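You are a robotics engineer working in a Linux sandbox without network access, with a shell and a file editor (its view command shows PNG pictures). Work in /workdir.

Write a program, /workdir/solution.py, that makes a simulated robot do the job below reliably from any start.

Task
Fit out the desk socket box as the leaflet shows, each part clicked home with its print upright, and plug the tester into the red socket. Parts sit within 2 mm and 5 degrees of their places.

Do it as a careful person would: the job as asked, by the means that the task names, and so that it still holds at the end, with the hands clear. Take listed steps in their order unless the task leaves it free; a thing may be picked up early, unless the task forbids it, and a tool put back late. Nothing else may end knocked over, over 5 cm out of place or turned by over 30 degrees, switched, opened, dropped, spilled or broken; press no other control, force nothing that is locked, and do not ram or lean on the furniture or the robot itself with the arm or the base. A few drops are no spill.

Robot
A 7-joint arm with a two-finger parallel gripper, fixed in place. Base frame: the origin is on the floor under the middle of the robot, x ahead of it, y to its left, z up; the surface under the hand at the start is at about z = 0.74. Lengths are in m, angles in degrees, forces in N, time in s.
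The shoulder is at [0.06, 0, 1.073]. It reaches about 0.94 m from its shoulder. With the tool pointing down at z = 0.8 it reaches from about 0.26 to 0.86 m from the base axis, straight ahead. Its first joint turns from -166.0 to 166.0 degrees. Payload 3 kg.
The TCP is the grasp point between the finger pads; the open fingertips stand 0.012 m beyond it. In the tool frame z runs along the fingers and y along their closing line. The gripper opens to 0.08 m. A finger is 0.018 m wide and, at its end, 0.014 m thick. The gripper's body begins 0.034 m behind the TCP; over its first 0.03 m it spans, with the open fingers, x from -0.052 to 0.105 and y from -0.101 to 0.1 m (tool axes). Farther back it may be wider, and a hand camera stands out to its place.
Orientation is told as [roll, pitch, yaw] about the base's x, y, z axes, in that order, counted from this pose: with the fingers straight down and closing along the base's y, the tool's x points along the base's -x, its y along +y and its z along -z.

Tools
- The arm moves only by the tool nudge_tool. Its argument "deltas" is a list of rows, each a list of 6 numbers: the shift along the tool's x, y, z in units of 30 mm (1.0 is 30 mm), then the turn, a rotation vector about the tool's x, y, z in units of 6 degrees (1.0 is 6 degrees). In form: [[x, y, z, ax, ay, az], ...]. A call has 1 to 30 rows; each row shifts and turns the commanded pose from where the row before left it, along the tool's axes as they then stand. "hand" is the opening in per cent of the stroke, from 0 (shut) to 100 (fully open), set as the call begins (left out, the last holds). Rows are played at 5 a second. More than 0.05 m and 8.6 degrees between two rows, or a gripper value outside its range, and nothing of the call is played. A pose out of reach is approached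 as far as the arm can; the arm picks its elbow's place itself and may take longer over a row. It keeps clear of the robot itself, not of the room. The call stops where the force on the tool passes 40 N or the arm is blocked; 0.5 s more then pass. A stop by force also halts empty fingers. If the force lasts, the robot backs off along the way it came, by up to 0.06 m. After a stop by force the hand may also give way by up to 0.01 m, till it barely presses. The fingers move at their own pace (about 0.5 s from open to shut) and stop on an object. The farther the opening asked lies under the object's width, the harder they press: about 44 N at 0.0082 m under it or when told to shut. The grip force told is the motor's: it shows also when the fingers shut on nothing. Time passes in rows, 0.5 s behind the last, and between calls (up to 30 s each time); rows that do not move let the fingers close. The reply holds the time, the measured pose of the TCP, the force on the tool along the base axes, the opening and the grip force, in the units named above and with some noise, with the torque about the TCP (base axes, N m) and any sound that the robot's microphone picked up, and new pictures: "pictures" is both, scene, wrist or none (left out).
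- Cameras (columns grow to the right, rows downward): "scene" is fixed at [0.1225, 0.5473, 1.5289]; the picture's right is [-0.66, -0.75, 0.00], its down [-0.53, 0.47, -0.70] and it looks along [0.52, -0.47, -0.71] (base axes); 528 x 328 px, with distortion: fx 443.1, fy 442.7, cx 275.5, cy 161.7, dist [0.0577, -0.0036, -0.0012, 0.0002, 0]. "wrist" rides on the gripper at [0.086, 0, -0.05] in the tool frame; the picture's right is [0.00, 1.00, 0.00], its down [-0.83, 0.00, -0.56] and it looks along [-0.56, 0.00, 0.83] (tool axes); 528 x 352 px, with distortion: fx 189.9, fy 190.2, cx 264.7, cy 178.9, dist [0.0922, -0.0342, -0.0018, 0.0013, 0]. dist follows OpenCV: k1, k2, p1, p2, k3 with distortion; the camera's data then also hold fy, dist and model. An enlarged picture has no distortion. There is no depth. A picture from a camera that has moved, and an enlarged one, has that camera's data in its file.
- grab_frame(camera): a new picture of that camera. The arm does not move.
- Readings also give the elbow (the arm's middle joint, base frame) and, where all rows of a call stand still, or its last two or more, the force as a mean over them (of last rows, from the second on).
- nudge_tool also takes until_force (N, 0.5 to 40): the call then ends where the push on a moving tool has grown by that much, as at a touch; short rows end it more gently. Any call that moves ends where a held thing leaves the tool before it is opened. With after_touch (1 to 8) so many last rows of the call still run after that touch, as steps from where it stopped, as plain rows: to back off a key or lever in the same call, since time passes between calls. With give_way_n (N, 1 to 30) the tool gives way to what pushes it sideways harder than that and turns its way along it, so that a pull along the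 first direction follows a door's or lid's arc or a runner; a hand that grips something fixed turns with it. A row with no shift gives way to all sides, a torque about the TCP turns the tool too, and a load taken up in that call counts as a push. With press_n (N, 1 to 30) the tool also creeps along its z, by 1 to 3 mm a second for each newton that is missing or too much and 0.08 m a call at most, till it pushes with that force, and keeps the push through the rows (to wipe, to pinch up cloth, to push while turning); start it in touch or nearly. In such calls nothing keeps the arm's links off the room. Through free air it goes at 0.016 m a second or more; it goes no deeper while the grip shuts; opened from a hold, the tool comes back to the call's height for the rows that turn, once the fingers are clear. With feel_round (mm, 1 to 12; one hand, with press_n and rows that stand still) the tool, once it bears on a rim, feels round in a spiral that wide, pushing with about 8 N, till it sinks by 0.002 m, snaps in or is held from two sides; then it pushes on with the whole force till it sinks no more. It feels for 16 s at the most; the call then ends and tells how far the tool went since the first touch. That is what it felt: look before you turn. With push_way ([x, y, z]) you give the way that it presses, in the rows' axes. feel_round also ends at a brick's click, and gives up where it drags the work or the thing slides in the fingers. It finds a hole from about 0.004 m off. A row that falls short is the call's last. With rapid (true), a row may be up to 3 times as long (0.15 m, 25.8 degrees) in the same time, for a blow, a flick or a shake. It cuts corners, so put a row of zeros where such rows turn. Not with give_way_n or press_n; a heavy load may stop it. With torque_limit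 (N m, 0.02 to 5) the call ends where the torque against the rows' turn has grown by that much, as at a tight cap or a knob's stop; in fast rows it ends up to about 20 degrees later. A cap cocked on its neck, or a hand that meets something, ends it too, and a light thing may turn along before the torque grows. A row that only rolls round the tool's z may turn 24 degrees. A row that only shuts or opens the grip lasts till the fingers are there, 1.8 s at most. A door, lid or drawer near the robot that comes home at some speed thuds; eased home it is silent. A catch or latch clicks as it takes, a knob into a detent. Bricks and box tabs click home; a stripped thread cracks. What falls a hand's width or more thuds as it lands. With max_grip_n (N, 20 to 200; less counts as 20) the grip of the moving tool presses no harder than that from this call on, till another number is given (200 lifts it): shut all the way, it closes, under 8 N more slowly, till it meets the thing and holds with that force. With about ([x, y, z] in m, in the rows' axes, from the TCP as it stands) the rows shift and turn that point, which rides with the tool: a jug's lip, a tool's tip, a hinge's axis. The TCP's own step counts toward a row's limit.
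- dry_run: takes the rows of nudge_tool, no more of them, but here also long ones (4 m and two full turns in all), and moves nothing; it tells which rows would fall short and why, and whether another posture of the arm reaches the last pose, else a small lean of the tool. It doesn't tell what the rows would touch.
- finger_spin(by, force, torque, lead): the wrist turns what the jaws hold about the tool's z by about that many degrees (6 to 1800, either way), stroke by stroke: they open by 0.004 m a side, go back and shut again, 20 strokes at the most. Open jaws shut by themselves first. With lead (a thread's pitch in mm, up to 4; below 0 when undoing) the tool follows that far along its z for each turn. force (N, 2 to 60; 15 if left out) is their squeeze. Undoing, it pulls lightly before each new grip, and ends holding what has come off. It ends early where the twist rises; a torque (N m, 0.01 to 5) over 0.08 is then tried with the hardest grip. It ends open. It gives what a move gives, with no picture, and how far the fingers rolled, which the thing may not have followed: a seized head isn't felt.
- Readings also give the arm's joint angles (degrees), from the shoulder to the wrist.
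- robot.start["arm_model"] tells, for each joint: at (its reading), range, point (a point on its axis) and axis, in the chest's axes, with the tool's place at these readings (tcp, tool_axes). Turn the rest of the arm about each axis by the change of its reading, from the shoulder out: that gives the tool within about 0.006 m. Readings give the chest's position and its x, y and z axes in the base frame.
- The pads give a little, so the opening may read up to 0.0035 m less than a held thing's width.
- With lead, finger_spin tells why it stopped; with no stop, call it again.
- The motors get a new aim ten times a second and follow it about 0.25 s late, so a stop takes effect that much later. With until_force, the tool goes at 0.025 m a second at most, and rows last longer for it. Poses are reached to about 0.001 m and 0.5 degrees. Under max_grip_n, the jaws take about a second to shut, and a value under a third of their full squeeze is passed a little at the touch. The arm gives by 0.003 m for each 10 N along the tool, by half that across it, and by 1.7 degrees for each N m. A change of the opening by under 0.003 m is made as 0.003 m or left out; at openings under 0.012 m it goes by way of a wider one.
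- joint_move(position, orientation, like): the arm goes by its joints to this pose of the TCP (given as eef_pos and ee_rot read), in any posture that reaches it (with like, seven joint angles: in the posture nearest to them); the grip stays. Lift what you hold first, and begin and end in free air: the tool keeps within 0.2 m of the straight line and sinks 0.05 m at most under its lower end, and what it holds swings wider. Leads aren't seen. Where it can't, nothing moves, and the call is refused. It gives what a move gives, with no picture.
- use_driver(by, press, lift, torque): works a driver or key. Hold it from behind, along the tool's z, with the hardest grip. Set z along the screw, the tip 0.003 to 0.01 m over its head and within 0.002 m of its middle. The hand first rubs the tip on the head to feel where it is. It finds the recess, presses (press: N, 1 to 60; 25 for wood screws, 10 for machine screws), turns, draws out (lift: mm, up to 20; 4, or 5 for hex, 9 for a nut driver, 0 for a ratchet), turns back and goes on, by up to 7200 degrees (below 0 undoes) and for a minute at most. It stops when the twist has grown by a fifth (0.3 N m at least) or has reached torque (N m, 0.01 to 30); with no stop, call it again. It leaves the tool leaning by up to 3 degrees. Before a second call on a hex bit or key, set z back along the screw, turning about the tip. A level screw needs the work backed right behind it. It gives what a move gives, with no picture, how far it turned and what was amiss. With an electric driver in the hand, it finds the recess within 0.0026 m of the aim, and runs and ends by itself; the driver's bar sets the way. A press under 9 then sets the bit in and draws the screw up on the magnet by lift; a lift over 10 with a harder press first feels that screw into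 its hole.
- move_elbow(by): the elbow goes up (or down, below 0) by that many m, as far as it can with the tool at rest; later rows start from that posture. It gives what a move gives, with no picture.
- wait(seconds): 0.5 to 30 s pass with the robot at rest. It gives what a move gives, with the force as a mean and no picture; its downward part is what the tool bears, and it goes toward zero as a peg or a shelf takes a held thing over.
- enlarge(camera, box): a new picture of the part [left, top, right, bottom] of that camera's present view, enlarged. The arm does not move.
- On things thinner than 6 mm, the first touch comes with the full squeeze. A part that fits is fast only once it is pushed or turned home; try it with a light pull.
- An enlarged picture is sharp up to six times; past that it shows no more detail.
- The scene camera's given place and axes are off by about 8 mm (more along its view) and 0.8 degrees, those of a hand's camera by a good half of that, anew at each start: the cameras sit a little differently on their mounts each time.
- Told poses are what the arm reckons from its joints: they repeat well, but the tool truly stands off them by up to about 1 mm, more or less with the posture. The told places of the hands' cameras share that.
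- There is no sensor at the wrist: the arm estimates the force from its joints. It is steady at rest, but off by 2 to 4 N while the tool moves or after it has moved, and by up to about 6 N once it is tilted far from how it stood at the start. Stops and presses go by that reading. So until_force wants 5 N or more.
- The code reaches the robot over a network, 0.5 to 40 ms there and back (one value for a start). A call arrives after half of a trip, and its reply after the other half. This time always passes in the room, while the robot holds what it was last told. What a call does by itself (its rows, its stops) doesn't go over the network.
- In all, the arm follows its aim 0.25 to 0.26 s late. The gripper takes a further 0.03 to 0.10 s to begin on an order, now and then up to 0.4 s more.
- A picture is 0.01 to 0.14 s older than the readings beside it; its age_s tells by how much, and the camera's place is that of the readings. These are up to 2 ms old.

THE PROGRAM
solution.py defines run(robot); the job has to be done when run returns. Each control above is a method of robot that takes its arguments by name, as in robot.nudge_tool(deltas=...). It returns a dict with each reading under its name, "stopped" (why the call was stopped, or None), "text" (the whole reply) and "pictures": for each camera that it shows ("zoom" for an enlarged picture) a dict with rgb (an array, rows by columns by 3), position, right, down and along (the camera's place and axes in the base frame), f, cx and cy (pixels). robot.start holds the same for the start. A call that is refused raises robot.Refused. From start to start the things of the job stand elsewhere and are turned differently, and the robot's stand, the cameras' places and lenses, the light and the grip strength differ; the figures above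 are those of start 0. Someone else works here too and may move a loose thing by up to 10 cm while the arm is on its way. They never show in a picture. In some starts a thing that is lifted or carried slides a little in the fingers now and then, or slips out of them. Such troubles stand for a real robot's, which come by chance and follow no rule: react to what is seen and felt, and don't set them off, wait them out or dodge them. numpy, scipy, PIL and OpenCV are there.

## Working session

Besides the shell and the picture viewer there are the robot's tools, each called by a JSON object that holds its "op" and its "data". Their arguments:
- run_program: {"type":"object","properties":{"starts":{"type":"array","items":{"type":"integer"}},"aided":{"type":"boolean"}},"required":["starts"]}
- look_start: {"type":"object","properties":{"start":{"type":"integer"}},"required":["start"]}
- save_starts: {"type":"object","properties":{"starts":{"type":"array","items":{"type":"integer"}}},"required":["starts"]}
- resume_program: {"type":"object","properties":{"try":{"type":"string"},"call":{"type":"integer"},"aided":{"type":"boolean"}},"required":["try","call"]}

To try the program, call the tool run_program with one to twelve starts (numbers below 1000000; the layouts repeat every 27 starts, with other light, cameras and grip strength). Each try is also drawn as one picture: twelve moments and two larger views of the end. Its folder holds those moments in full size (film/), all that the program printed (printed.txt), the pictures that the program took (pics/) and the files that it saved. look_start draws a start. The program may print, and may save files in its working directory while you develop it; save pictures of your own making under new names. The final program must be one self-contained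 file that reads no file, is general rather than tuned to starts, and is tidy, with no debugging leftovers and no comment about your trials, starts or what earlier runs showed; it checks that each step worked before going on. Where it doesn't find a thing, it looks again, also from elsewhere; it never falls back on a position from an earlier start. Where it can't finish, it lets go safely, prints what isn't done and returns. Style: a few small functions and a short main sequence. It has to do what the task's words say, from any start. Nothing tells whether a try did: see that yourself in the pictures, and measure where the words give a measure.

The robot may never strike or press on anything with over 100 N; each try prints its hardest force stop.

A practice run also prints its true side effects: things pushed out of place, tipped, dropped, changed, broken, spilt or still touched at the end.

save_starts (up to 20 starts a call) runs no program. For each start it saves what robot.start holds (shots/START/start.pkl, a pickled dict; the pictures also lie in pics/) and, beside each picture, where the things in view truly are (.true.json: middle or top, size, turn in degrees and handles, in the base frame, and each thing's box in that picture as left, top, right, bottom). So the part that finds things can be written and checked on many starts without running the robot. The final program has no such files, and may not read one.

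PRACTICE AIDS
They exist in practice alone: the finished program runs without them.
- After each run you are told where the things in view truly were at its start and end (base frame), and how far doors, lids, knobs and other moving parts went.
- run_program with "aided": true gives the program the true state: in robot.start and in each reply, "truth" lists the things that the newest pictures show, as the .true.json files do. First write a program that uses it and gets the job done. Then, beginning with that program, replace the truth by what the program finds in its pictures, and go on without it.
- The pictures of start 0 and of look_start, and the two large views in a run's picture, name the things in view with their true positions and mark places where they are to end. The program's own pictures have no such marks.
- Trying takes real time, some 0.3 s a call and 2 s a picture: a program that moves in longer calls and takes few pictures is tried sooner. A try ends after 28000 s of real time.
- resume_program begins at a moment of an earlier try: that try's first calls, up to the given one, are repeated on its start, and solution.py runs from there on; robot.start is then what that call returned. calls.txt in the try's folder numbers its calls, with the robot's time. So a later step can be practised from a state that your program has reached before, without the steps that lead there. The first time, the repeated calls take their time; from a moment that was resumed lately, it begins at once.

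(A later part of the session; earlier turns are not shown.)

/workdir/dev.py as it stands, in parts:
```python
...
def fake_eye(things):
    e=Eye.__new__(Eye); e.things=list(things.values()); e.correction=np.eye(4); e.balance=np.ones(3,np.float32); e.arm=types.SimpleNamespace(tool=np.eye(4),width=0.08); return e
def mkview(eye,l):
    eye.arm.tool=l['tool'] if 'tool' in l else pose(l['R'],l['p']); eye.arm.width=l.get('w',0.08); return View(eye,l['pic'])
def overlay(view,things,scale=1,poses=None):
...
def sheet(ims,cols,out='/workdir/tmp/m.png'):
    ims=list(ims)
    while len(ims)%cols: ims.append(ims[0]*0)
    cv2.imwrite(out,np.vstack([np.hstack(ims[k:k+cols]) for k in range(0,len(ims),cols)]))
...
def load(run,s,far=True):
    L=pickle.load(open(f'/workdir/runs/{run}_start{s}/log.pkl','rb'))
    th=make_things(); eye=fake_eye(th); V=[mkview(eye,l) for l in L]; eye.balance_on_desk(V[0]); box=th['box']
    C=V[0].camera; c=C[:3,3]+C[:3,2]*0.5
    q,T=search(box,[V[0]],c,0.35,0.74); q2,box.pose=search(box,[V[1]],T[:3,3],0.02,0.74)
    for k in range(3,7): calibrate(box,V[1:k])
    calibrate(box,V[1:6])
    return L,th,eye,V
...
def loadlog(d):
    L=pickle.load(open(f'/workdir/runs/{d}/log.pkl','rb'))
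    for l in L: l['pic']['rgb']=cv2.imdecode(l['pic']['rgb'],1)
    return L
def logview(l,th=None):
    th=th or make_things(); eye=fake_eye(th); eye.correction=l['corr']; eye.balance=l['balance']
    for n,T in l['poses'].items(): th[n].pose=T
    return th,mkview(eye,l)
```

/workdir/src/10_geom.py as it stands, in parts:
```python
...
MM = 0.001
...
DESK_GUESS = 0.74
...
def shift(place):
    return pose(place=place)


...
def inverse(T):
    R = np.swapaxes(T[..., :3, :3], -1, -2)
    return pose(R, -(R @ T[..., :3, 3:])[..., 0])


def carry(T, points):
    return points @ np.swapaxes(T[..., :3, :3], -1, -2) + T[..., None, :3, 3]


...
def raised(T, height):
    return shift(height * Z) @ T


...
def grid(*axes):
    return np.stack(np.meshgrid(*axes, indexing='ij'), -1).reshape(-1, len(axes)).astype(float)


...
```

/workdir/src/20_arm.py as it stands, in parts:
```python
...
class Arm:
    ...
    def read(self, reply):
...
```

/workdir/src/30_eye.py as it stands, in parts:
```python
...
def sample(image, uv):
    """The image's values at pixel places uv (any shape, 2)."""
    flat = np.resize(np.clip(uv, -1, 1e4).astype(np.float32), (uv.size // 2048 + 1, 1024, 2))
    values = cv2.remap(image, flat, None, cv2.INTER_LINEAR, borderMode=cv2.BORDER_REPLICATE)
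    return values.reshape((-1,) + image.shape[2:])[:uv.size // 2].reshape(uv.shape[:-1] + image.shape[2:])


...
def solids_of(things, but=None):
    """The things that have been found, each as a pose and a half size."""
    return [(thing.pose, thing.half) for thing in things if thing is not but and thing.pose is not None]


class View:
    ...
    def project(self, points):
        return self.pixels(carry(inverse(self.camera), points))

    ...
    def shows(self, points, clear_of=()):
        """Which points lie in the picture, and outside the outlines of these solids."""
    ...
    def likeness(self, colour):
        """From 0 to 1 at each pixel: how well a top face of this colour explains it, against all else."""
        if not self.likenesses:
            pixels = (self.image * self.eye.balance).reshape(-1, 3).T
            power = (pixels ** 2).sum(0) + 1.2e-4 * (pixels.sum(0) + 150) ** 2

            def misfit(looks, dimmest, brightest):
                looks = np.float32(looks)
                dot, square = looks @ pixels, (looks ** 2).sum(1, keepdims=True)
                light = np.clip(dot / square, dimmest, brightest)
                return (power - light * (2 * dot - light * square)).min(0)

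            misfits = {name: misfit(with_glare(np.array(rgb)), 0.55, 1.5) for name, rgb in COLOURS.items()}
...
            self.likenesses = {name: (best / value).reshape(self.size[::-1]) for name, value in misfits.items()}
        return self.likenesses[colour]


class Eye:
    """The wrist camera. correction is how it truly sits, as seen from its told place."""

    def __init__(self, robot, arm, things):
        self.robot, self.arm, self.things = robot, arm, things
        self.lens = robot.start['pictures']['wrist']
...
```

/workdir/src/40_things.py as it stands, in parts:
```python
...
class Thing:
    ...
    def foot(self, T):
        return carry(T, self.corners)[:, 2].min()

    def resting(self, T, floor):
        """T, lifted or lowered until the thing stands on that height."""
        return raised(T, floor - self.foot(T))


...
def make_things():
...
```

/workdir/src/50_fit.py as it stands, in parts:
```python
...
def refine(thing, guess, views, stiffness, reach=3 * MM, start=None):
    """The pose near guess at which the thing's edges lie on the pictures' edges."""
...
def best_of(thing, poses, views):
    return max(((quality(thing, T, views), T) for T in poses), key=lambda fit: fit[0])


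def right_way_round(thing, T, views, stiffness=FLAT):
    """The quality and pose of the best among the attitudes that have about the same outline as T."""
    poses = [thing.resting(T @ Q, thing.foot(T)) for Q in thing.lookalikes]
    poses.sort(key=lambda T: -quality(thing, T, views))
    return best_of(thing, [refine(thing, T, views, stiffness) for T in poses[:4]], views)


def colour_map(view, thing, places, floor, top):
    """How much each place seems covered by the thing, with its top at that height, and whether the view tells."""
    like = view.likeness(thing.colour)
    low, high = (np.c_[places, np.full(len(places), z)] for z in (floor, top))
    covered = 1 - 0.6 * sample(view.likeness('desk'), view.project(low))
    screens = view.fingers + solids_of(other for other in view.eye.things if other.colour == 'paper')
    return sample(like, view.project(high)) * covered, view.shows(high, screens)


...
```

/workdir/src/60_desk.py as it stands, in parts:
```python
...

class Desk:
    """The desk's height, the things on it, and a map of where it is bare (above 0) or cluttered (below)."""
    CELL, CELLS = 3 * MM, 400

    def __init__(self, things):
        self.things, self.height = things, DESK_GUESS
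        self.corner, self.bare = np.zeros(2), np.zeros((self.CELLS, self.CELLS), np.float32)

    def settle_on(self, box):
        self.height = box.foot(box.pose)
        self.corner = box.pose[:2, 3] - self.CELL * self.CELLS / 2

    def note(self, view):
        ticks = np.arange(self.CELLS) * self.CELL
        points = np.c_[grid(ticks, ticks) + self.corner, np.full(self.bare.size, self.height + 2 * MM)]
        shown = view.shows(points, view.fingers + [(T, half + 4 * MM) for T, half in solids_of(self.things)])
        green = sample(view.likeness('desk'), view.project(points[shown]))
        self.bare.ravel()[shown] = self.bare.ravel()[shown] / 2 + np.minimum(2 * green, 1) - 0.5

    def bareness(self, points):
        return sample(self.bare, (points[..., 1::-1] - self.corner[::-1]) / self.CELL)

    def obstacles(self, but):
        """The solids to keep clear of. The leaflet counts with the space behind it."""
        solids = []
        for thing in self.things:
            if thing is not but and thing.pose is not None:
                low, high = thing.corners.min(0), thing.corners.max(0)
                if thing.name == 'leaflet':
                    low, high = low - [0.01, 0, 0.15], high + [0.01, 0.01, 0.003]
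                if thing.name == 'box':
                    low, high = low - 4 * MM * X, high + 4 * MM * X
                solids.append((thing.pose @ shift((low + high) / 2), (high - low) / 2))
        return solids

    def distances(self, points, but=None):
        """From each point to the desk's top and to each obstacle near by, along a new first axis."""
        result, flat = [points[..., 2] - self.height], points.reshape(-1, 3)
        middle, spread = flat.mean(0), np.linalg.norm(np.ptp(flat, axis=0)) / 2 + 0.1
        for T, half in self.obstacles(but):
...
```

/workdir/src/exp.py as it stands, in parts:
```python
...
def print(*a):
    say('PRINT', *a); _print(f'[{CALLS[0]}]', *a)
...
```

```bash
cd /workdir && grep -E "^\[(11[89]|12[0-9]|13[0-9]|14[0-9])\]" runs/015_start1/trace.txt | grep -E "pic|inspect [a-z]|find_loose [a-z]|check|PRINT|plan" | cut -c1-160; grep -h "check_place box" runs/01[1-5]*/trace.txt | sed 's/.* q//' | cut -c1-4 | sort | tr '\n' ' '; python3 - <<'E'
from dev import *
L=loadlog('015_start1'); ims=[]
def show(l):
    th,v=logview(l); im=overlay(v,th.values()); cv2.putText(im,f"{l['call']} {l['tag'].split('/')[-3]}",(4,14),0,0.5,(0,255,255),1); return im
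ims=[show(l) for l in L if 120<l['call']<140 and 'survey' not in l['tag']][:4]+[show(L[-1]),show(loadlog('015_start2')[-1])]
sheet(ims,3)
E
```

```text
[120] pic 29 recheck
[121] pic 30 inspect
[123] pic 31 inspect
[123] PRINT Setback: the data module is not where it seemed to be.
[126] pic 32 survey
[128] pic 33 survey
[130] pic 34 survey
[130] find_loose data: d[-1.2 -1.7 -0.4] tilt 90.0/0 yaw 105.3/105.0 z 0.761 | switch: d[-0.8 -1. -1.2] tilt 90.0/90 yaw -165.5/-108.0 z 0.751 (2.7s)
[132] pic 35 recheck
[133] pic 36 inspect
[135] pic 37 inspect
[135] inspect data: d[1.5 -0.1 -1.7] tilt 90.1/0 yaw 54.4/105.0 z 0.761 q0.50 (0.7s)
[135] plan data module cost 1.0 grip [20.9 0. 5.] span 45 tilts -40 50 goal [0.577 -0.166 0.785] (0.8s)
[139] pic 38 check_place
[139] PRINT Setback: the data module is not where it was.
[143] pic 39 recheck
[143] find_loose data: d[0.7 -0.6 -0.8] tilt 0.0/0 yaw 105.1/104.0 z 0.761 (0.5s)
[144] pic 40 inspect
[144] inspect data: d[0.9 -1. -0.9] tilt 0.1/0 yaw 105.1/104.0 z 0.761 q0.88 (0.8s)
[144] plan data module cost 1.0 grip [0. 0. 24.] span 45 tilts 10 10 goal [0.666 0.061 0.772] (0.6s)
[148] pic 41 check_place
[148] check_place data: d[0.5 -0.5 -0.7] tilt 0.1/0 yaw 104.7/104.0 z 0.761 q0.88 (0.1s)
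0.52 0.52 0.55 0.58 0.58 0.58 0.58 0.59 0.59 0.60 0.60 0.61 0.61 0.62 0.63 0.63 0.65 0.66 0.66 0.67 0.68 0.68 0.72 0.72 0.75 0.76 0.76 0.76 0.77 0.77 0.83 0.84 0.84 0.86 
```

View /workdir/tmp/m.png

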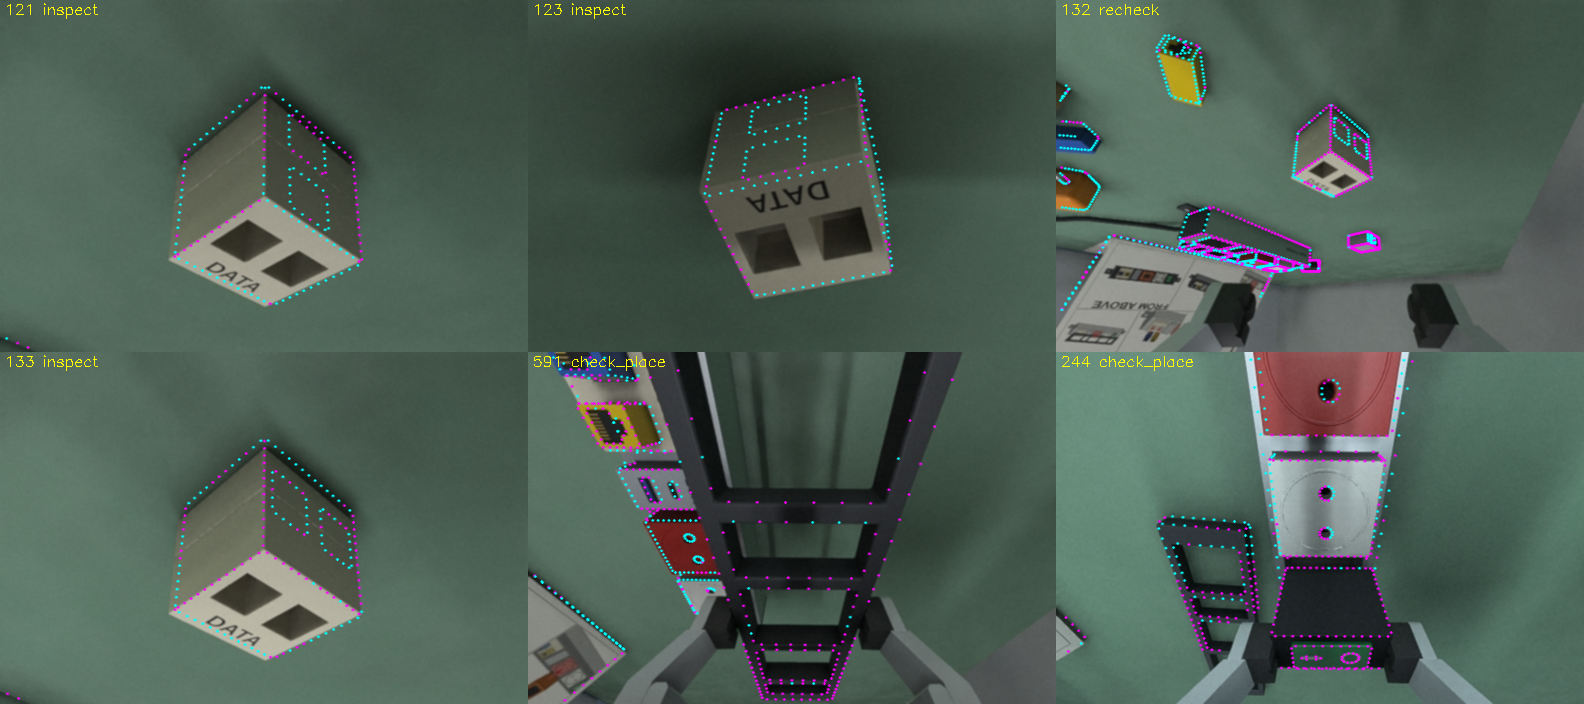

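```bash
cd /workdir && python3 - <<'E'
s=open('src/60_desk.py').read()
old=s[s.index("class Desk:"):s.index("    def obstacles(self")]
new='''class Desk:
    """The desk's height, the things on it, and a map of where it is bare (above 0) or cluttered (below)."""
    CELL = 3 * MM
    TICKS = np.arange(-270, 271) * CELL

    def __init__(self, things):
        self.things, self.height, self.frame, self.walls = things, DESK_GUESS, np.eye(4), []
        self.bare = np.zeros((len(self.TICKS),) * 2, np.float32)

    def settle_on(self, box):
        self.frame = raised(box.pose, -box.half[2])
        self.height = self.frame[2, 3]

    def note(self, view):
        points = carry(self.frame, grid(self.TICKS, self.TICKS, [2 * MM]))
        shown = view.shows(points, view.fingers + [(T, half + 4 * MM) for T, half in solids_of(self.things)])
        green = sample(view.likeness('desk'), view.project(points[shown]))
        self.bare.ravel()[shown] = self.bare.ravel()[shown] / 2 + np.minimum(2 * green, 1) - 0.5

    def bareness(self, points):
        local = (points - self.frame[:3, 3]) @ self.frame[:3, :3]
        return sample(self.bare, (local[..., 1::-1] - self.TICKS[0]) / self.CELL)

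    def find_walls(self):
        """A wall may stand wherever the desk is not seen to go on, but for the robot's side."""
        self.walls = []
        for axis, side in ((0, -1), (0, 1), (1, 1)):
            bare, cluttered = (self.bare > 0.2).sum(1 - axis), (self.bare < -0.2).sum(1 - axis)
            extent = (side * self.TICKS)[(bare > 15) & (bare > cluttered)].max(initial=0.3)
            self.walls.append((self.frame @ shift(np.eye(3)[axis] * side * (extent + 1)), np.ones(3)))

'''
s=s.replace(old,new)
s=s.replace("        solids = []\n        for thing in self.things:","        solids = list(self.walls)\n        for thing in self.things:")
open('src/60_desk.py','w').write(s)
s=open('src/50_fit.py').read()
old=s[s.index("    poses = [thing.resting(T @ Q"):s.index("def colour_map")]
s=s.replace(old,'''    poses = [thing.resting(T @ Q, thing.foot(T)) for Q in thing.lookalikes]
    return best_of(thing, [refine(thing, T, views, stiffness, 4 * MM) for T in poses], views)


''')
open('src/50_fit.py','w').write(s)
E
cat > t9.py <<'E'
from dev import *
ims=[]
for s in range(10):
    L=loadlog(f'010_start{s}'); st=pickle.load(open(f'runs/010_start{s}/state_red.pkl','rb')); th=make_things()
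    for n,T in st['poses'].items(): th[n].pose=T
    eye=fake_eye(th); eye.correction=st['corr']; eye.balance=st['balance']; d=Desk(th.values()); d.settle_on(th['box'])
    for l in L[-3:]: d.note(mkview(eye,l))
    d.find_walls(); e=[np.abs((inverse(d.frame)@T)[:3,3]).max()-1 for T,_ in d.walls]; print(s,np.round(e,3),(inverse(d.frame)@shift([0.06,0,0.74]))[:2,3])
    ims.append(cv2.resize(cv2.cvtColor(np.uint8(d.bare.T[::-1]*127+128),cv2.COLOR_GRAY2BGR),(310,310),interpolation=cv2.INTER_AREA))
sheet(ims,5)
E
python3 t9.py
```

```text
0 [0.639 0.633 0.45 ] [ 0.141 -0.605]
1 [0.798 0.636 0.459] [ 0.145 -0.605]
2 [0.672 0.633 0.366] [ 0.037 -0.605]
3 [0.645 0.636 0.465] [-0.015 -0.723]
4 [0.81  0.633 0.516] [ 0.137 -0.674]
5 [0.696 0.633 0.447] [-0.067 -0.673]
6 [0.636 0.636 0.519] [-0.19  -0.667]
7 [0.645 0.633 0.423] [ 0.093 -0.606]
8 [0.804 0.633 0.399] [ 0.087 -0.607]
9 [0.81  0.636 0.432] [ 0.008 -0.667]
```

View /workdir/tmp/m.png

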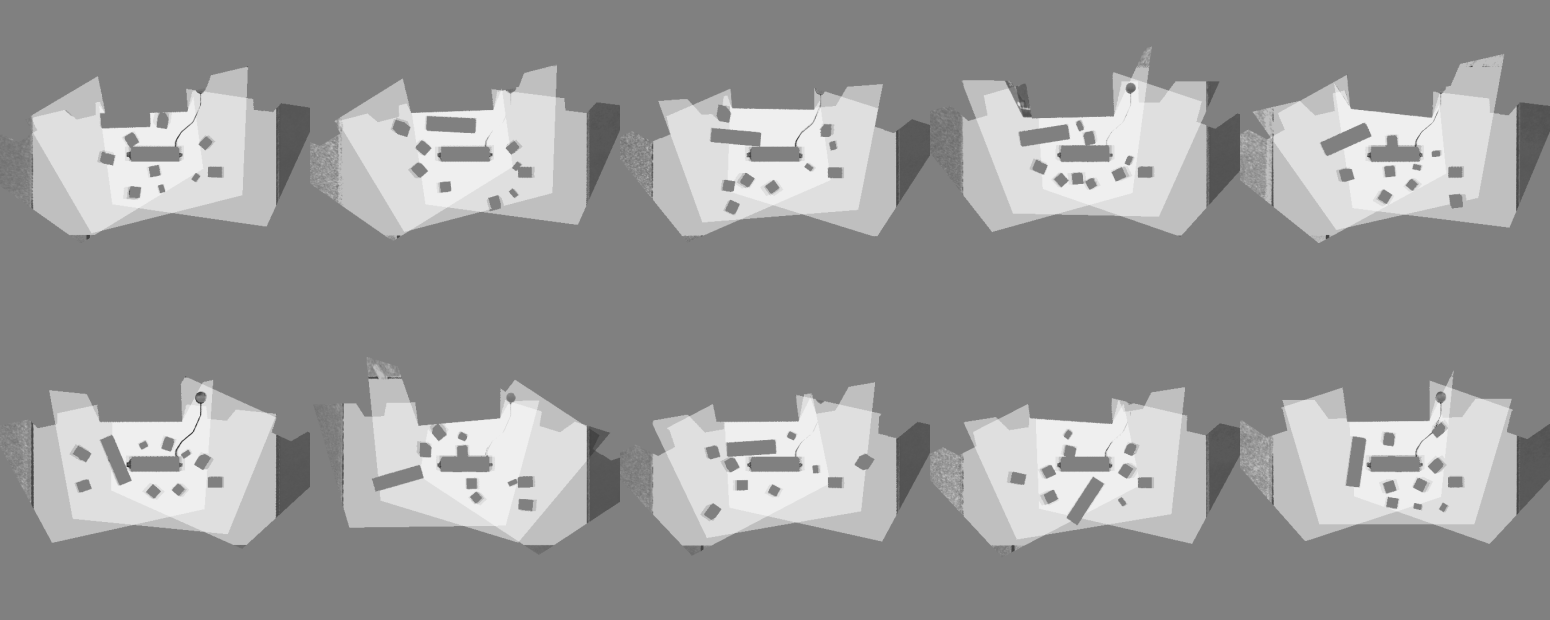

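```bash
cd /workdir && python3 - <<'E'
s=open('src/30_eye.py').read()
s=s.replace('''        return self.likenesses[colour]
''','''        return self.likenesses[colour]

    def bare_desk(self):
        """From 0 to 1 at each pixel: whether it is green, and no darker than what lies round it."""
        red, green, blue = cv2.split(cv2.GaussianBlur(self.image * self.eye.balance, (0, 0), 0.8))
        lit = green > 0.7 * cv2.medianBlur(np.uint8(green.clip(0, 255)), 31)
        return np.clip(((2 * green - red - blue) / (2 * green + 10) - 0.07) / 0.04, 0, 1) * lit
''')
open('src/30_eye.py','w').write(s)
s=open('src/60_desk.py').read()
s=s.replace("""        green = sample(view.likeness('desk'), view.project(points[shown]))
        self.bare.ravel()[shown] = self.bare.ravel()[shown] / 2 + np.minimum(2 * green, 1) - 0.5
""","""        bare = sample(view.bare_desk(), view.project(points[shown]))
        self.bare.ravel()[shown] = self.bare.ravel()[shown] / 2 + bare - 0.5
""")
open('src/60_desk.py','w').write(s)
E
python3 t9.py
```

```text
0 [0.636 0.63  0.444] [ 0.141 -0.605]
1 [0.636 0.633 0.447] [ 0.145 -0.605]
2 [0.636 0.63  0.366] [ 0.037 -0.605]
3 [0.633 0.63  0.453] [-0.015 -0.723]
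4 [0.633 0.633 0.456] [ 0.137 -0.674]
5 [0.633 0.63  0.447] [-0.067 -0.673]
6 [0.633 0.633 0.447] [-0.19  -0.667]
7 [0.636 0.63  0.423] [ 0.093 -0.606]
8 [0.633 0.63  0.399] [ 0.087 -0.607]
9 [0.633 0.633 0.432] [ 0.008 -0.667]
```

View /workdir/tmp/m.png

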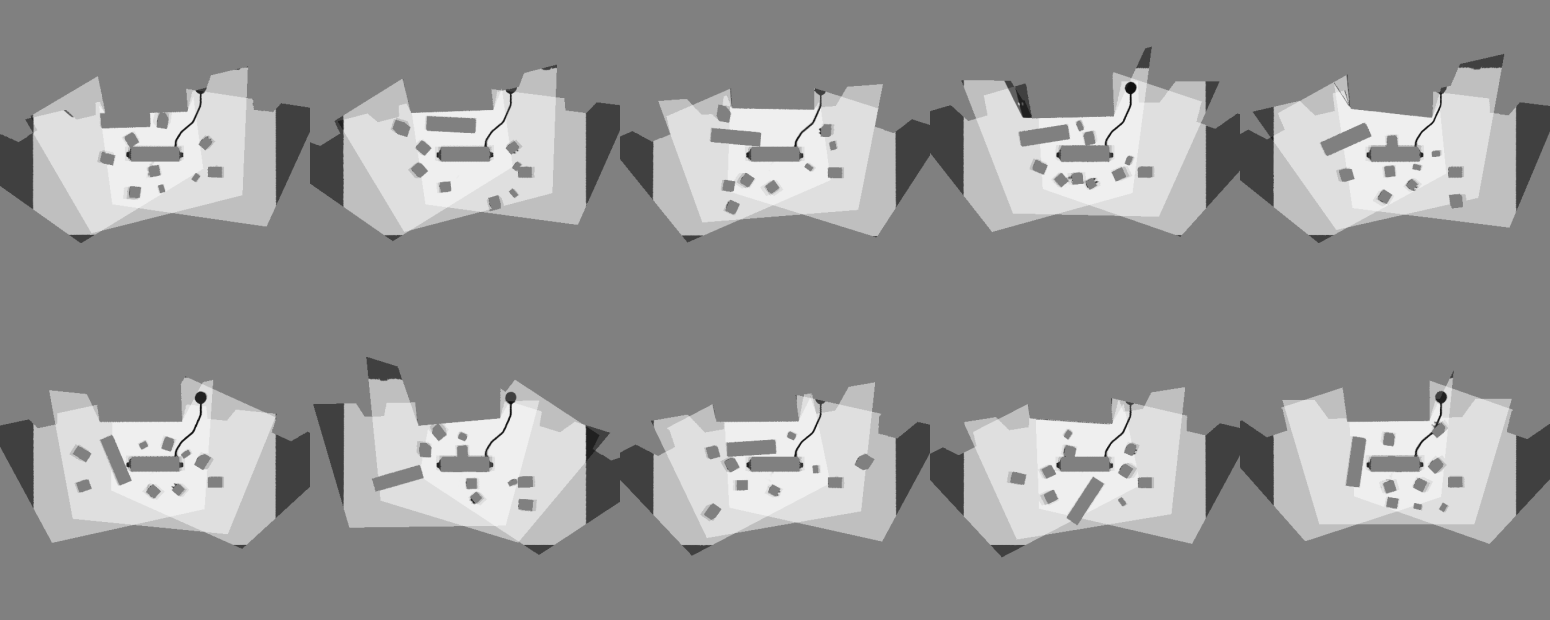

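```bash
cd /workdir && ls && wc -l src/*.py && cat build.sh
```

```text
__pycache__
build.sh
dev.py
dumplog.py
m1.py
m2.py
m3.py
m4.py
meas.py
mont.py
pics
resume.pkl
runs
shots
show.py
slides.py
solution.py
src
start0
t1.py
t2.py
t3.py
t4.py
t5.py
t6.py
t7.py
t8.py
t9.py
t_ik.py
tmp
  111 src/10_geom.py
  145 src/20_arm.py
  137 src/30_eye.py
  153 src/40_things.py
  261 src/50_fit.py
   85 src/60_desk.py
  132 src/70_plan.py
   89 src/80_cell.py
  135 src/85_find.py
  123 src/90_job.py
   47 src/base0.py
  107 src/exp.py
   43 src/kin0.py
 1568 total
#!/bin/bash
cd /workdir; cat src/[0-9][0-9]_*.py "$@" > solution.py; python3 -m py_compile solution.py && wc -l solution.py
```

```bash
cd /workdir && cat src/00*.py src/10_geom.py src/20_arm.py src/30_eye.py
```

```text
"""Fit out the desk socket box: five modules, two jacks, the bezel, then the tester.

Every thing is found by fitting its model to wrist-camera pictures. Parts that lie on their side
are stood up on the wooden block and taken again from above. A pose is a 4 x 4 matrix in the base
frame, lengths are in m and angles in degrees unless a name says otherwise.
"""
import collections
import contextlib
import itertools

import cv2
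import numpy as np
from scipy.spatial import ConvexHull
from scipy.spatial.transform import Rotation

MM = 0.001
X, Y, Z = np.eye(3)
DESK_GUESS = 0.74


class Setback(Exception):
    """A step did not work, and has to be looked at anew."""


def require(condition, complaint):
    if not condition:
        raise Setback(complaint)


@contextlib.contextmanager
def setbacks_told():
    """Print a setback, and go on after the block that it ended."""
    try:
        yield
    except Setback as setback:
        print(f'Setback: {setback}.')


# ---------------------------------------------------------------- poses

def pose(rotation=np.eye(3), place=(0, 0, 0)):
    rotation, place = np.asarray(rotation, float), np.asarray(place, float)
    T = np.zeros(np.broadcast_shapes(rotation.shape[:-2], place.shape[:-1]) + (4, 4))
    T[..., :3, :3], T[..., :3, 3], T[..., 3, 3] = rotation, place, 1
    return T


def shift(place):
    return pose(place=place)


def spin(vector):
    """Rotation matrices of rotation vectors in radians."""
    vector = np.asarray(vector, float)
    return Rotation.from_rotvec(vector.reshape(-1, 3)).as_matrix().reshape(vector.shape + (3,))


def turn(axis, angle):
    return pose(spin(np.radians(angle)[..., None] * axis))


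def inverse(T):
    R = np.swapaxes(T[..., :3, :3], -1, -2)
    return pose(R, -(R @ T[..., :3, 3:])[..., 0])


def carry(T, points):
    return points @ np.swapaxes(T[..., :3, :3], -1, -2) + T[..., None, :3, 3]


def moved(T, step):
    """T shifted by step[:3] and turned about its own origin by step[3:] (radians), in outer axes."""
    return pose(spin(step[..., 3:]) @ T[..., :3, :3], T[..., :3, 3] + step[..., :3])


def step_between(A, B):
    return np.r_[B[:3, 3] - A[:3, 3], Rotation.from_matrix(B[:3, :3] @ A[:3, :3].T).as_rotvec()]


def gap(A, B):
    """Distance and angle between two poses."""
    step = step_between(A, B)
    return np.linalg.norm(step[:3]), np.degrees(np.linalg.norm(step[3:]))


def raised(T, height):
    return shift(height * Z) @ T


def unit(v):
    return v / (np.linalg.norm(v, axis=-1, keepdims=True) + 1e-12)


def bearing(v):
    return np.degrees(np.arctan2(v[..., 1], v[..., 0]))


def grid(*axes):
    return np.stack(np.meshgrid(*axes, indexing='ij'), -1).reshape(-1, len(axes)).astype(float)


SIGNS = grid([-1, 1], [-1, 1], [-1, 1])
QUARTER_TURNS = pose(Rotation.create_group('O').as_matrix().round())
POINTING_DOWN = pose(np.diag([-1.0, 1.0, -1.0]))


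def hand_turn(yaw, tilt=0.0):
    """The tool's attitude. A positive tilt lifts the camera's side of the hand."""
    return turn(Z, yaw) @ turn(Y, tilt) @ POINTING_DOWN


# ---------------------------------------------------------------- the arm

def told_pose(reply):
    rotation = Rotation.from_euler('xyz', reply['ee_rot'], degrees=True).as_matrix()
    return pose(rotation, reply['eef_pos']) @ POINTING_DOWN


def angle_about(axis, start, end):
    return np.arctan2(np.cross(start, end) @ axis, (start * end).sum(-1) - (start @ axis) * (end @ axis))


def two_turns(outer, inner, start, end, branch):
    """Angles about two square axes that take start to end; NaN where there are none."""
    a, b = end @ outer, start @ inner
    rest = (start * start).sum(-1) - a * a - b * b
    c = branch * np.sqrt(np.where(rest > 0, rest, np.nan))
    middle = a[:, None] * outer + b[:, None] * inner + c[:, None] * np.cross(outer, inner)
    return angle_about(outer, middle, end), angle_about(inner, start, middle)


class Kinematics:
    """The arm's joints, from the model that comes with the start."""

    def __init__(self, start):
        model, chest = start['arm_model'], pose(np.array(start['chest axes']).T, start['chest position'])
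        self.zero = np.array(model['at'])
        self.low, self.high = np.array(model['range']).T
        self.points = carry(chest, np.array(model['point']))
        self.axes = unit(np.array(model['axis']) @ chest[:3, :3].T)
        self.home = told_pose(start)
        self.shoulder, self.wrist = self.points[1], self.points[5]

    def joint(self, i, radians):
        K = np.cross(np.eye(3), self.axes[i])
        R = np.eye(3) + np.sin(radians)[:, None, None] * K + (1 - np.cos(radians))[:, None, None] * (K @ K)
        return pose(R, self.points[i] - R @ self.points[i])

    def forward(self, postures):
        """The tool's poses, and the centres of balls that cover the wrist and forearm."""
        T = np.eye(4)
        for i, angles in enumerate(np.radians(postures - self.zero).T):
            T = T @ self.joint(i, angles)
            if i == 4:
                balls = [(0, 0), (0, 0.08), (0.09, 0.07), (0.18, 0.04), (0.27, 0)]
                forearm = carry(T, np.array([self.wrist - a * self.axes[4] + b * self.axes[5] for a, b in balls]))
        T = T @ self.home
        return T, np.concatenate([forearm, carry(T, np.outer([-0.135, -0.18, -0.24], Z))], 1)

    def postures(self, T):
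        """Joint angles that reach T, one row for each of many angles of the last joint."""
        last, wrist_branch, shoulder_branch = grid(np.arange(self.low[6], self.high[6], 3), [-1, 1], [-1, 1]).T
        q7 = np.radians(last - self.zero[6])
        chain = T @ inverse(self.home) @ self.joint(6, -q7)
        shoulder = carry(inverse(chain), self.shoulder[None])[:, 0] - self.wrist
        axis = self.axes[3]
        upper, fore = self.shoulder - self.points[3], self.wrist - self.points[3]
        cosine = (upper @ upper + fore @ fore - (shoulder ** 2).sum(1)) / (2 * np.sqrt(upper @ upper * (fore @ fore)))
        stretched = np.radians(self.zero[3]) - (angle_about(axis, -upper, fore) % (2 * np.pi))
        q4 = np.pi - np.arccos(np.where(abs(cosine) < 1, cosine, np.nan)) + stretched - np.radians(self.zero[3])
        bent = carry(self.joint(3, -q4), self.shoulder[None])[:, 0] - self.wrist
        q5, q6 = two_turns(self.axes[4], self.axes[5], shoulder, bent, wrist_branch)
        R = (chain @ self.joint(5, -q6) @ self.joint(4, -q5) @ self.joint(3, -q4))[:, :3, :3]
        q1, q2 = two_turns(self.axes[0], self.axes[1], np.tile(self.axes[2], (len(R), 1)), R @ self.axes[2],
                           shoulder_branch)
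        R = (self.joint(1, -q2) @ self.joint(0, -q1))[:, :3, :3] @ R
        q3 = angle_about(self.axes[2], self.axes[3], R @ self.axes[3])
        middle = (self.low + self.high) / 2
        q = (np.degrees(np.c_[q1, q2, q3, q4, q5, q6, q7]) + self.zero - middle + 180) % 360 - 180 + middle
        return q[((q > self.low + 5) & (q < self.high - 5)).all(1)]

    def solve(self, T, near=None):
        """The easiest posture for T and its strain, or None. With near, one that is close to that."""
        q = self.postures(T)
        if not len(q):
            return None, np.inf
        slack = np.minimum(q - self.low, self.high - q)
        strain = ((np.maximum(25 - slack, 0) / 15) ** 2).sum(1) + (q[:, 2] / 45) ** 2 + (q[:, 4] / 110) ** 4
        strain += (np.maximum(42 - q[:, 3], 0) / 10) ** 2 + (np.maximum(12 - q[:, 5], 0) / 15) ** 2
        best = np.argmin(strain if near is None else strain + (((q - near) / 15) ** 2).sum(1))
        return q[best], strain[best]


class Arm:
    """The robot's motions. aim is the commanded pose, tool the measured one."""

    def __init__(self, robot):
        self.robot = robot
        self.kinematics = Kinematics(robot.start)
        self.sounds = []
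        self.read(robot.start)
        self.aim = self.tool

    def read(self, reply):
        self.tool, self.posture = told_pose(reply), np.array(reply['joint angles'])
        self.force, self.width = np.array(reply['force']), reply['grip_width']
        self.stopped = reply['stopped']
        if reply.get('heard'):
            self.sounds.append(str(reply['heard']))
        if self.stopped:
            self.aim = self.tool

    def glide(self, target, pace=0.03, **options):
        """A straight move at pace m a row. False if something stopped it."""
        distance, angle = gap(self.aim, target)
        count = int(max(distance / pace, angle / 7)) + 1
        step = step_between(self.aim, target) / count
        for first in range(0, count, 30):
            rows = []
            for _ in range(min(30, count - first)):
                R = self.aim[:3, :3]
                rows.append(np.r_[step[:3] @ R / 0.03, np.degrees(step[3:] @ R) / 6].tolist())
                self.aim = moved(self.aim, step)
            self.read(self.robot.nudge_tool(deltas=rows, **options))
            if self.stopped:
                return False
        return True

    def settle(self, target):
        """A short, exact move: what the joints fall short by is added to the aim."""
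        self.glide(target, 0.01)
        for _ in range(3):
            distance, angle = gap(self.tool, target)
            if distance > 0.35 * MM or angle > 0.25:
                self.glide(moved(self.aim, 0.7 * step_between(self.tool, target)))

    def sink(self, depth, force, pace=1.5 * MM):
        """Straight down, until the push has grown by force. False if it has."""
        return self.glide(raised(self.aim, -depth), pace, until_force=force)

    def swing(self, target, posture):
        """A move by the joints. False if something stopped it."""
        angles = Rotation.from_matrix((target @ POINTING_DOWN)[:3, :3]).as_euler('xyz', degrees=True)
        try:
            reply = self.robot.joint_move(position=target[:3, 3].tolist(), orientation=angles.tolist(),
                                          like=posture.tolist())
        except self.robot.Refused as refusal:
            raise Setback(f'the arm finds no way: {refusal}') from None
        self.aim = target
        self.read(reply)
        return not self.stopped

    def grip(self, width):
        self.read(self.robot.nudge_tool(deltas=[[0] * 6], hand=float(np.clip(width / 0.08, 0, 1)) * 100))


# ---------------------------------------------------------------- pictures

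COLOURS = dict(desk=(109, 130, 109), white=(188, 184, 174), red=(152, 50, 46), cream=(200, 189, 165),
               grey=(141, 140, 140), black=(54, 55, 54), yellow=(208, 175, 45), blue=(60, 88, 156),
               orange=(216, 130, 56), wood=(189, 158, 122), metal=(177, 176, 173), paper=(163, 153, 141))
DESK_TONES = [(114, 130, 114), (109, 130, 109), (103, 130, 104), (97, 130, 99)]
DESK_GLOW = np.array([0.95, 1.05, 0.95])


def with_glare(rgb):
    return [rgb + share * (rgb.max() - rgb) for share in ((0, 0.2, 0.35) if np.ptp(rgb) > 90 else (0, 0.2))]


def camera_pose(picture):
    axes = np.c_[picture['right'], picture['down'], picture['along']]
    return pose(Rotation.from_matrix(axes).as_matrix(), picture['position'])


def sample(image, uv):
    """The image's values at pixel places uv (any shape, 2)."""
    flat = np.resize(np.clip(uv, -1, 1e4).astype(np.float32), (uv.size // 2048 + 1, 1024, 2))
    values = cv2.remap(image, flat, None, cv2.INTER_LINEAR, borderMode=cv2.BORDER_REPLICATE)
    return values.reshape((-1,) + image.shape[2:])[:uv.size // 2].reshape(uv.shape[:-1] + image.shape[2:])


def finger_solids(tool, width):
    pieces = [((0, 7, 2), (9.5, 8, 10.5)), ((0, 14, -22), (13, 13, 15))]
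    return [(tool @ shift((np.array(middle) * MM + width / 2 * Y) * [1, side, 1]), np.array(half) * MM)
            for middle, half in pieces for side in (-1, 1)]


def solids_of(things, but=None):
    """The things that have been found, each as a pose and a half size."""
    return [(thing.pose, thing.half) for thing in things if thing is not but and thing.pose is not None]


class View:
    """One enlarged picture of the wrist camera, with the fingers as they then stood."""

    def __init__(self, eye, picture):
        self.eye, self.fingers = eye, finger_solids(eye.arm.tool, eye.arm.width)
        self.told = camera_pose(picture)
        self.f, self.centre = picture['f'], np.array([picture['cx'], picture['cy']]) - 0.5
        self.image = cv2.GaussianBlur(picture['rgb'].astype(np.float32), (0, 0), 0.6)
        self.size = np.array(self.image.shape[1::-1])
        self.likenesses = {}

    @property
    def camera(self):
        return self.told @ self.eye.correction

    def pixels(self, points):
        """Where points of the camera's own frame are seen."""
        return points[..., :2] / np.maximum(points[..., 2:], 0.005) * self.f + self.centre

    def project(self, points):
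        return self.pixels(carry(inverse(self.camera), points))

    def pixel_size(self, point):
        return np.linalg.norm(point - self.camera[:3, 3]) / self.f

    def shows(self, points, clear_of=()):
        """Which points lie in the picture, and outside the outlines of these solids."""
        uv = self.project(points)
        inside = ((uv > 3) & (uv < self.size - 4)).all(-1)
        if clear_of:
            mask = np.zeros(self.size[::-1], np.float32)
            for T, half in clear_of:
                cv2.fillConvexPoly(mask, cv2.convexHull(self.project(carry(T, SIGNS * half)).astype(np.int32)), 1)
            inside &= sample(mask, uv) < 0.5
        return inside

    def likeness(self, colour):
        """From 0 to 1 at each pixel: how well a top face of this colour explains it, against all else."""
        if not self.likenesses:
            pixels = (self.image * self.eye.balance).reshape(-1, 3).T
            power = (pixels ** 2).sum(0) + 1.2e-4 * (pixels.sum(0) + 150) ** 2

            def misfit(looks, dimmest, brightest):
                looks = np.float32(looks)
                dot, square = looks @ pixels, (looks ** 2).sum(1, keepdims=True)
                light = np.clip(dot / square, dimmest, brightest)
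                return (power - light * (2 * dot - light * square)).min(0)

            misfits = {name: misfit(with_glare(np.array(rgb)), 0.55, 1.5) for name, rgb in COLOURS.items()}
            misfits['desk'] = misfit(DESK_TONES, 0.42, 1.6)
            best = np.min([*misfits.values(), misfit(DESK_GLOW * [*COLOURS.values()], 0.15, 0.5)], 0)
            self.likenesses = {name: (best / value).reshape(self.size[::-1]) for name, value in misfits.items()}
        return self.likenesses[colour]

    def bare_desk(self):
        """From 0 to 1 at each pixel: whether it is green, and no darker than what lies round it."""
        red, green, blue = cv2.split(cv2.GaussianBlur(self.image * self.eye.balance, (0, 0), 0.8))
        lit = green > 0.7 * cv2.medianBlur(np.uint8(green.clip(0, 255)), 31)
        return np.clip(((2 * green - red - blue) / (2 * green + 10) - 0.07) / 0.04, 0, 1) * lit


class Eye:
    """The wrist camera. correction is how it truly sits, as seen from its told place."""

    def __init__(self, robot, arm, things):
        self.robot, self.arm, self.things = robot, arm, things
        self.lens = robot.start['pictures']['wrist']
        self.size = np.array(self.lens['rgb'].shape[1::-1])
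        self.mount = inverse(arm.tool) @ camera_pose(self.lens)
        self.correction, self.balance = np.eye(4), np.ones(3, np.float32)

    def enlarge(self, low, high):
        reply = self.robot.enlarge(camera='wrist', box=[int(v) for v in (*low, *high)])
        return View(self, reply['pictures']['zoom'])

    def wide(self):
        return self.enlarge((0, 0), self.size)

    def look(self, points):
        """A picture that these points just fit into."""
        q = carry(inverse(self.arm.tool @ self.mount @ self.correction), points)
        xy = np.clip(q[:, :2] / np.maximum(q[:, 2:], 0.02), -1.3, 1.3)
        square, (k1, k2) = (xy ** 2).sum(1, keepdims=True), self.lens['dist'][:2]
        uv = xy * (1 + k1 * square + k2 * square ** 2) * self.lens['f'] + [self.lens['cx'], self.lens['cy']]
        size = self.size * np.clip((np.ptp(uv, axis=0) / self.size).max(), 0.17, 1)
        low = np.clip((uv.min(0) + uv.max(0) - size) / 2, 0, self.size - size)
        return self.enlarge(low, low + size)

    def balance_on_desk(self, view):
        pixels = view.image.reshape(-1, 3)
        green = pixels[(pixels[:, 1] > 1.12 * pixels[:, 0]) & (pixels[:, 1] > pixels[:, 2])]
        if len(green) > len(pixels) / 20:
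            self.balance = np.float32(COLOURS['desk'] / np.percentile(green, 70, axis=0))

    def tool_pose(self, attitude, point, distance, above_centre=12.0):
        """The tool's pose from which the point is seen, so many degrees above the picture's centre."""
        camera = attitude @ self.mount
        ray = (camera @ turn(X, above_centre))[..., :3, 2]
        return shift(point - distance * ray - camera[..., :3, 3]) @ attitude

cat: 'src/00*.py': No such file or directory
```

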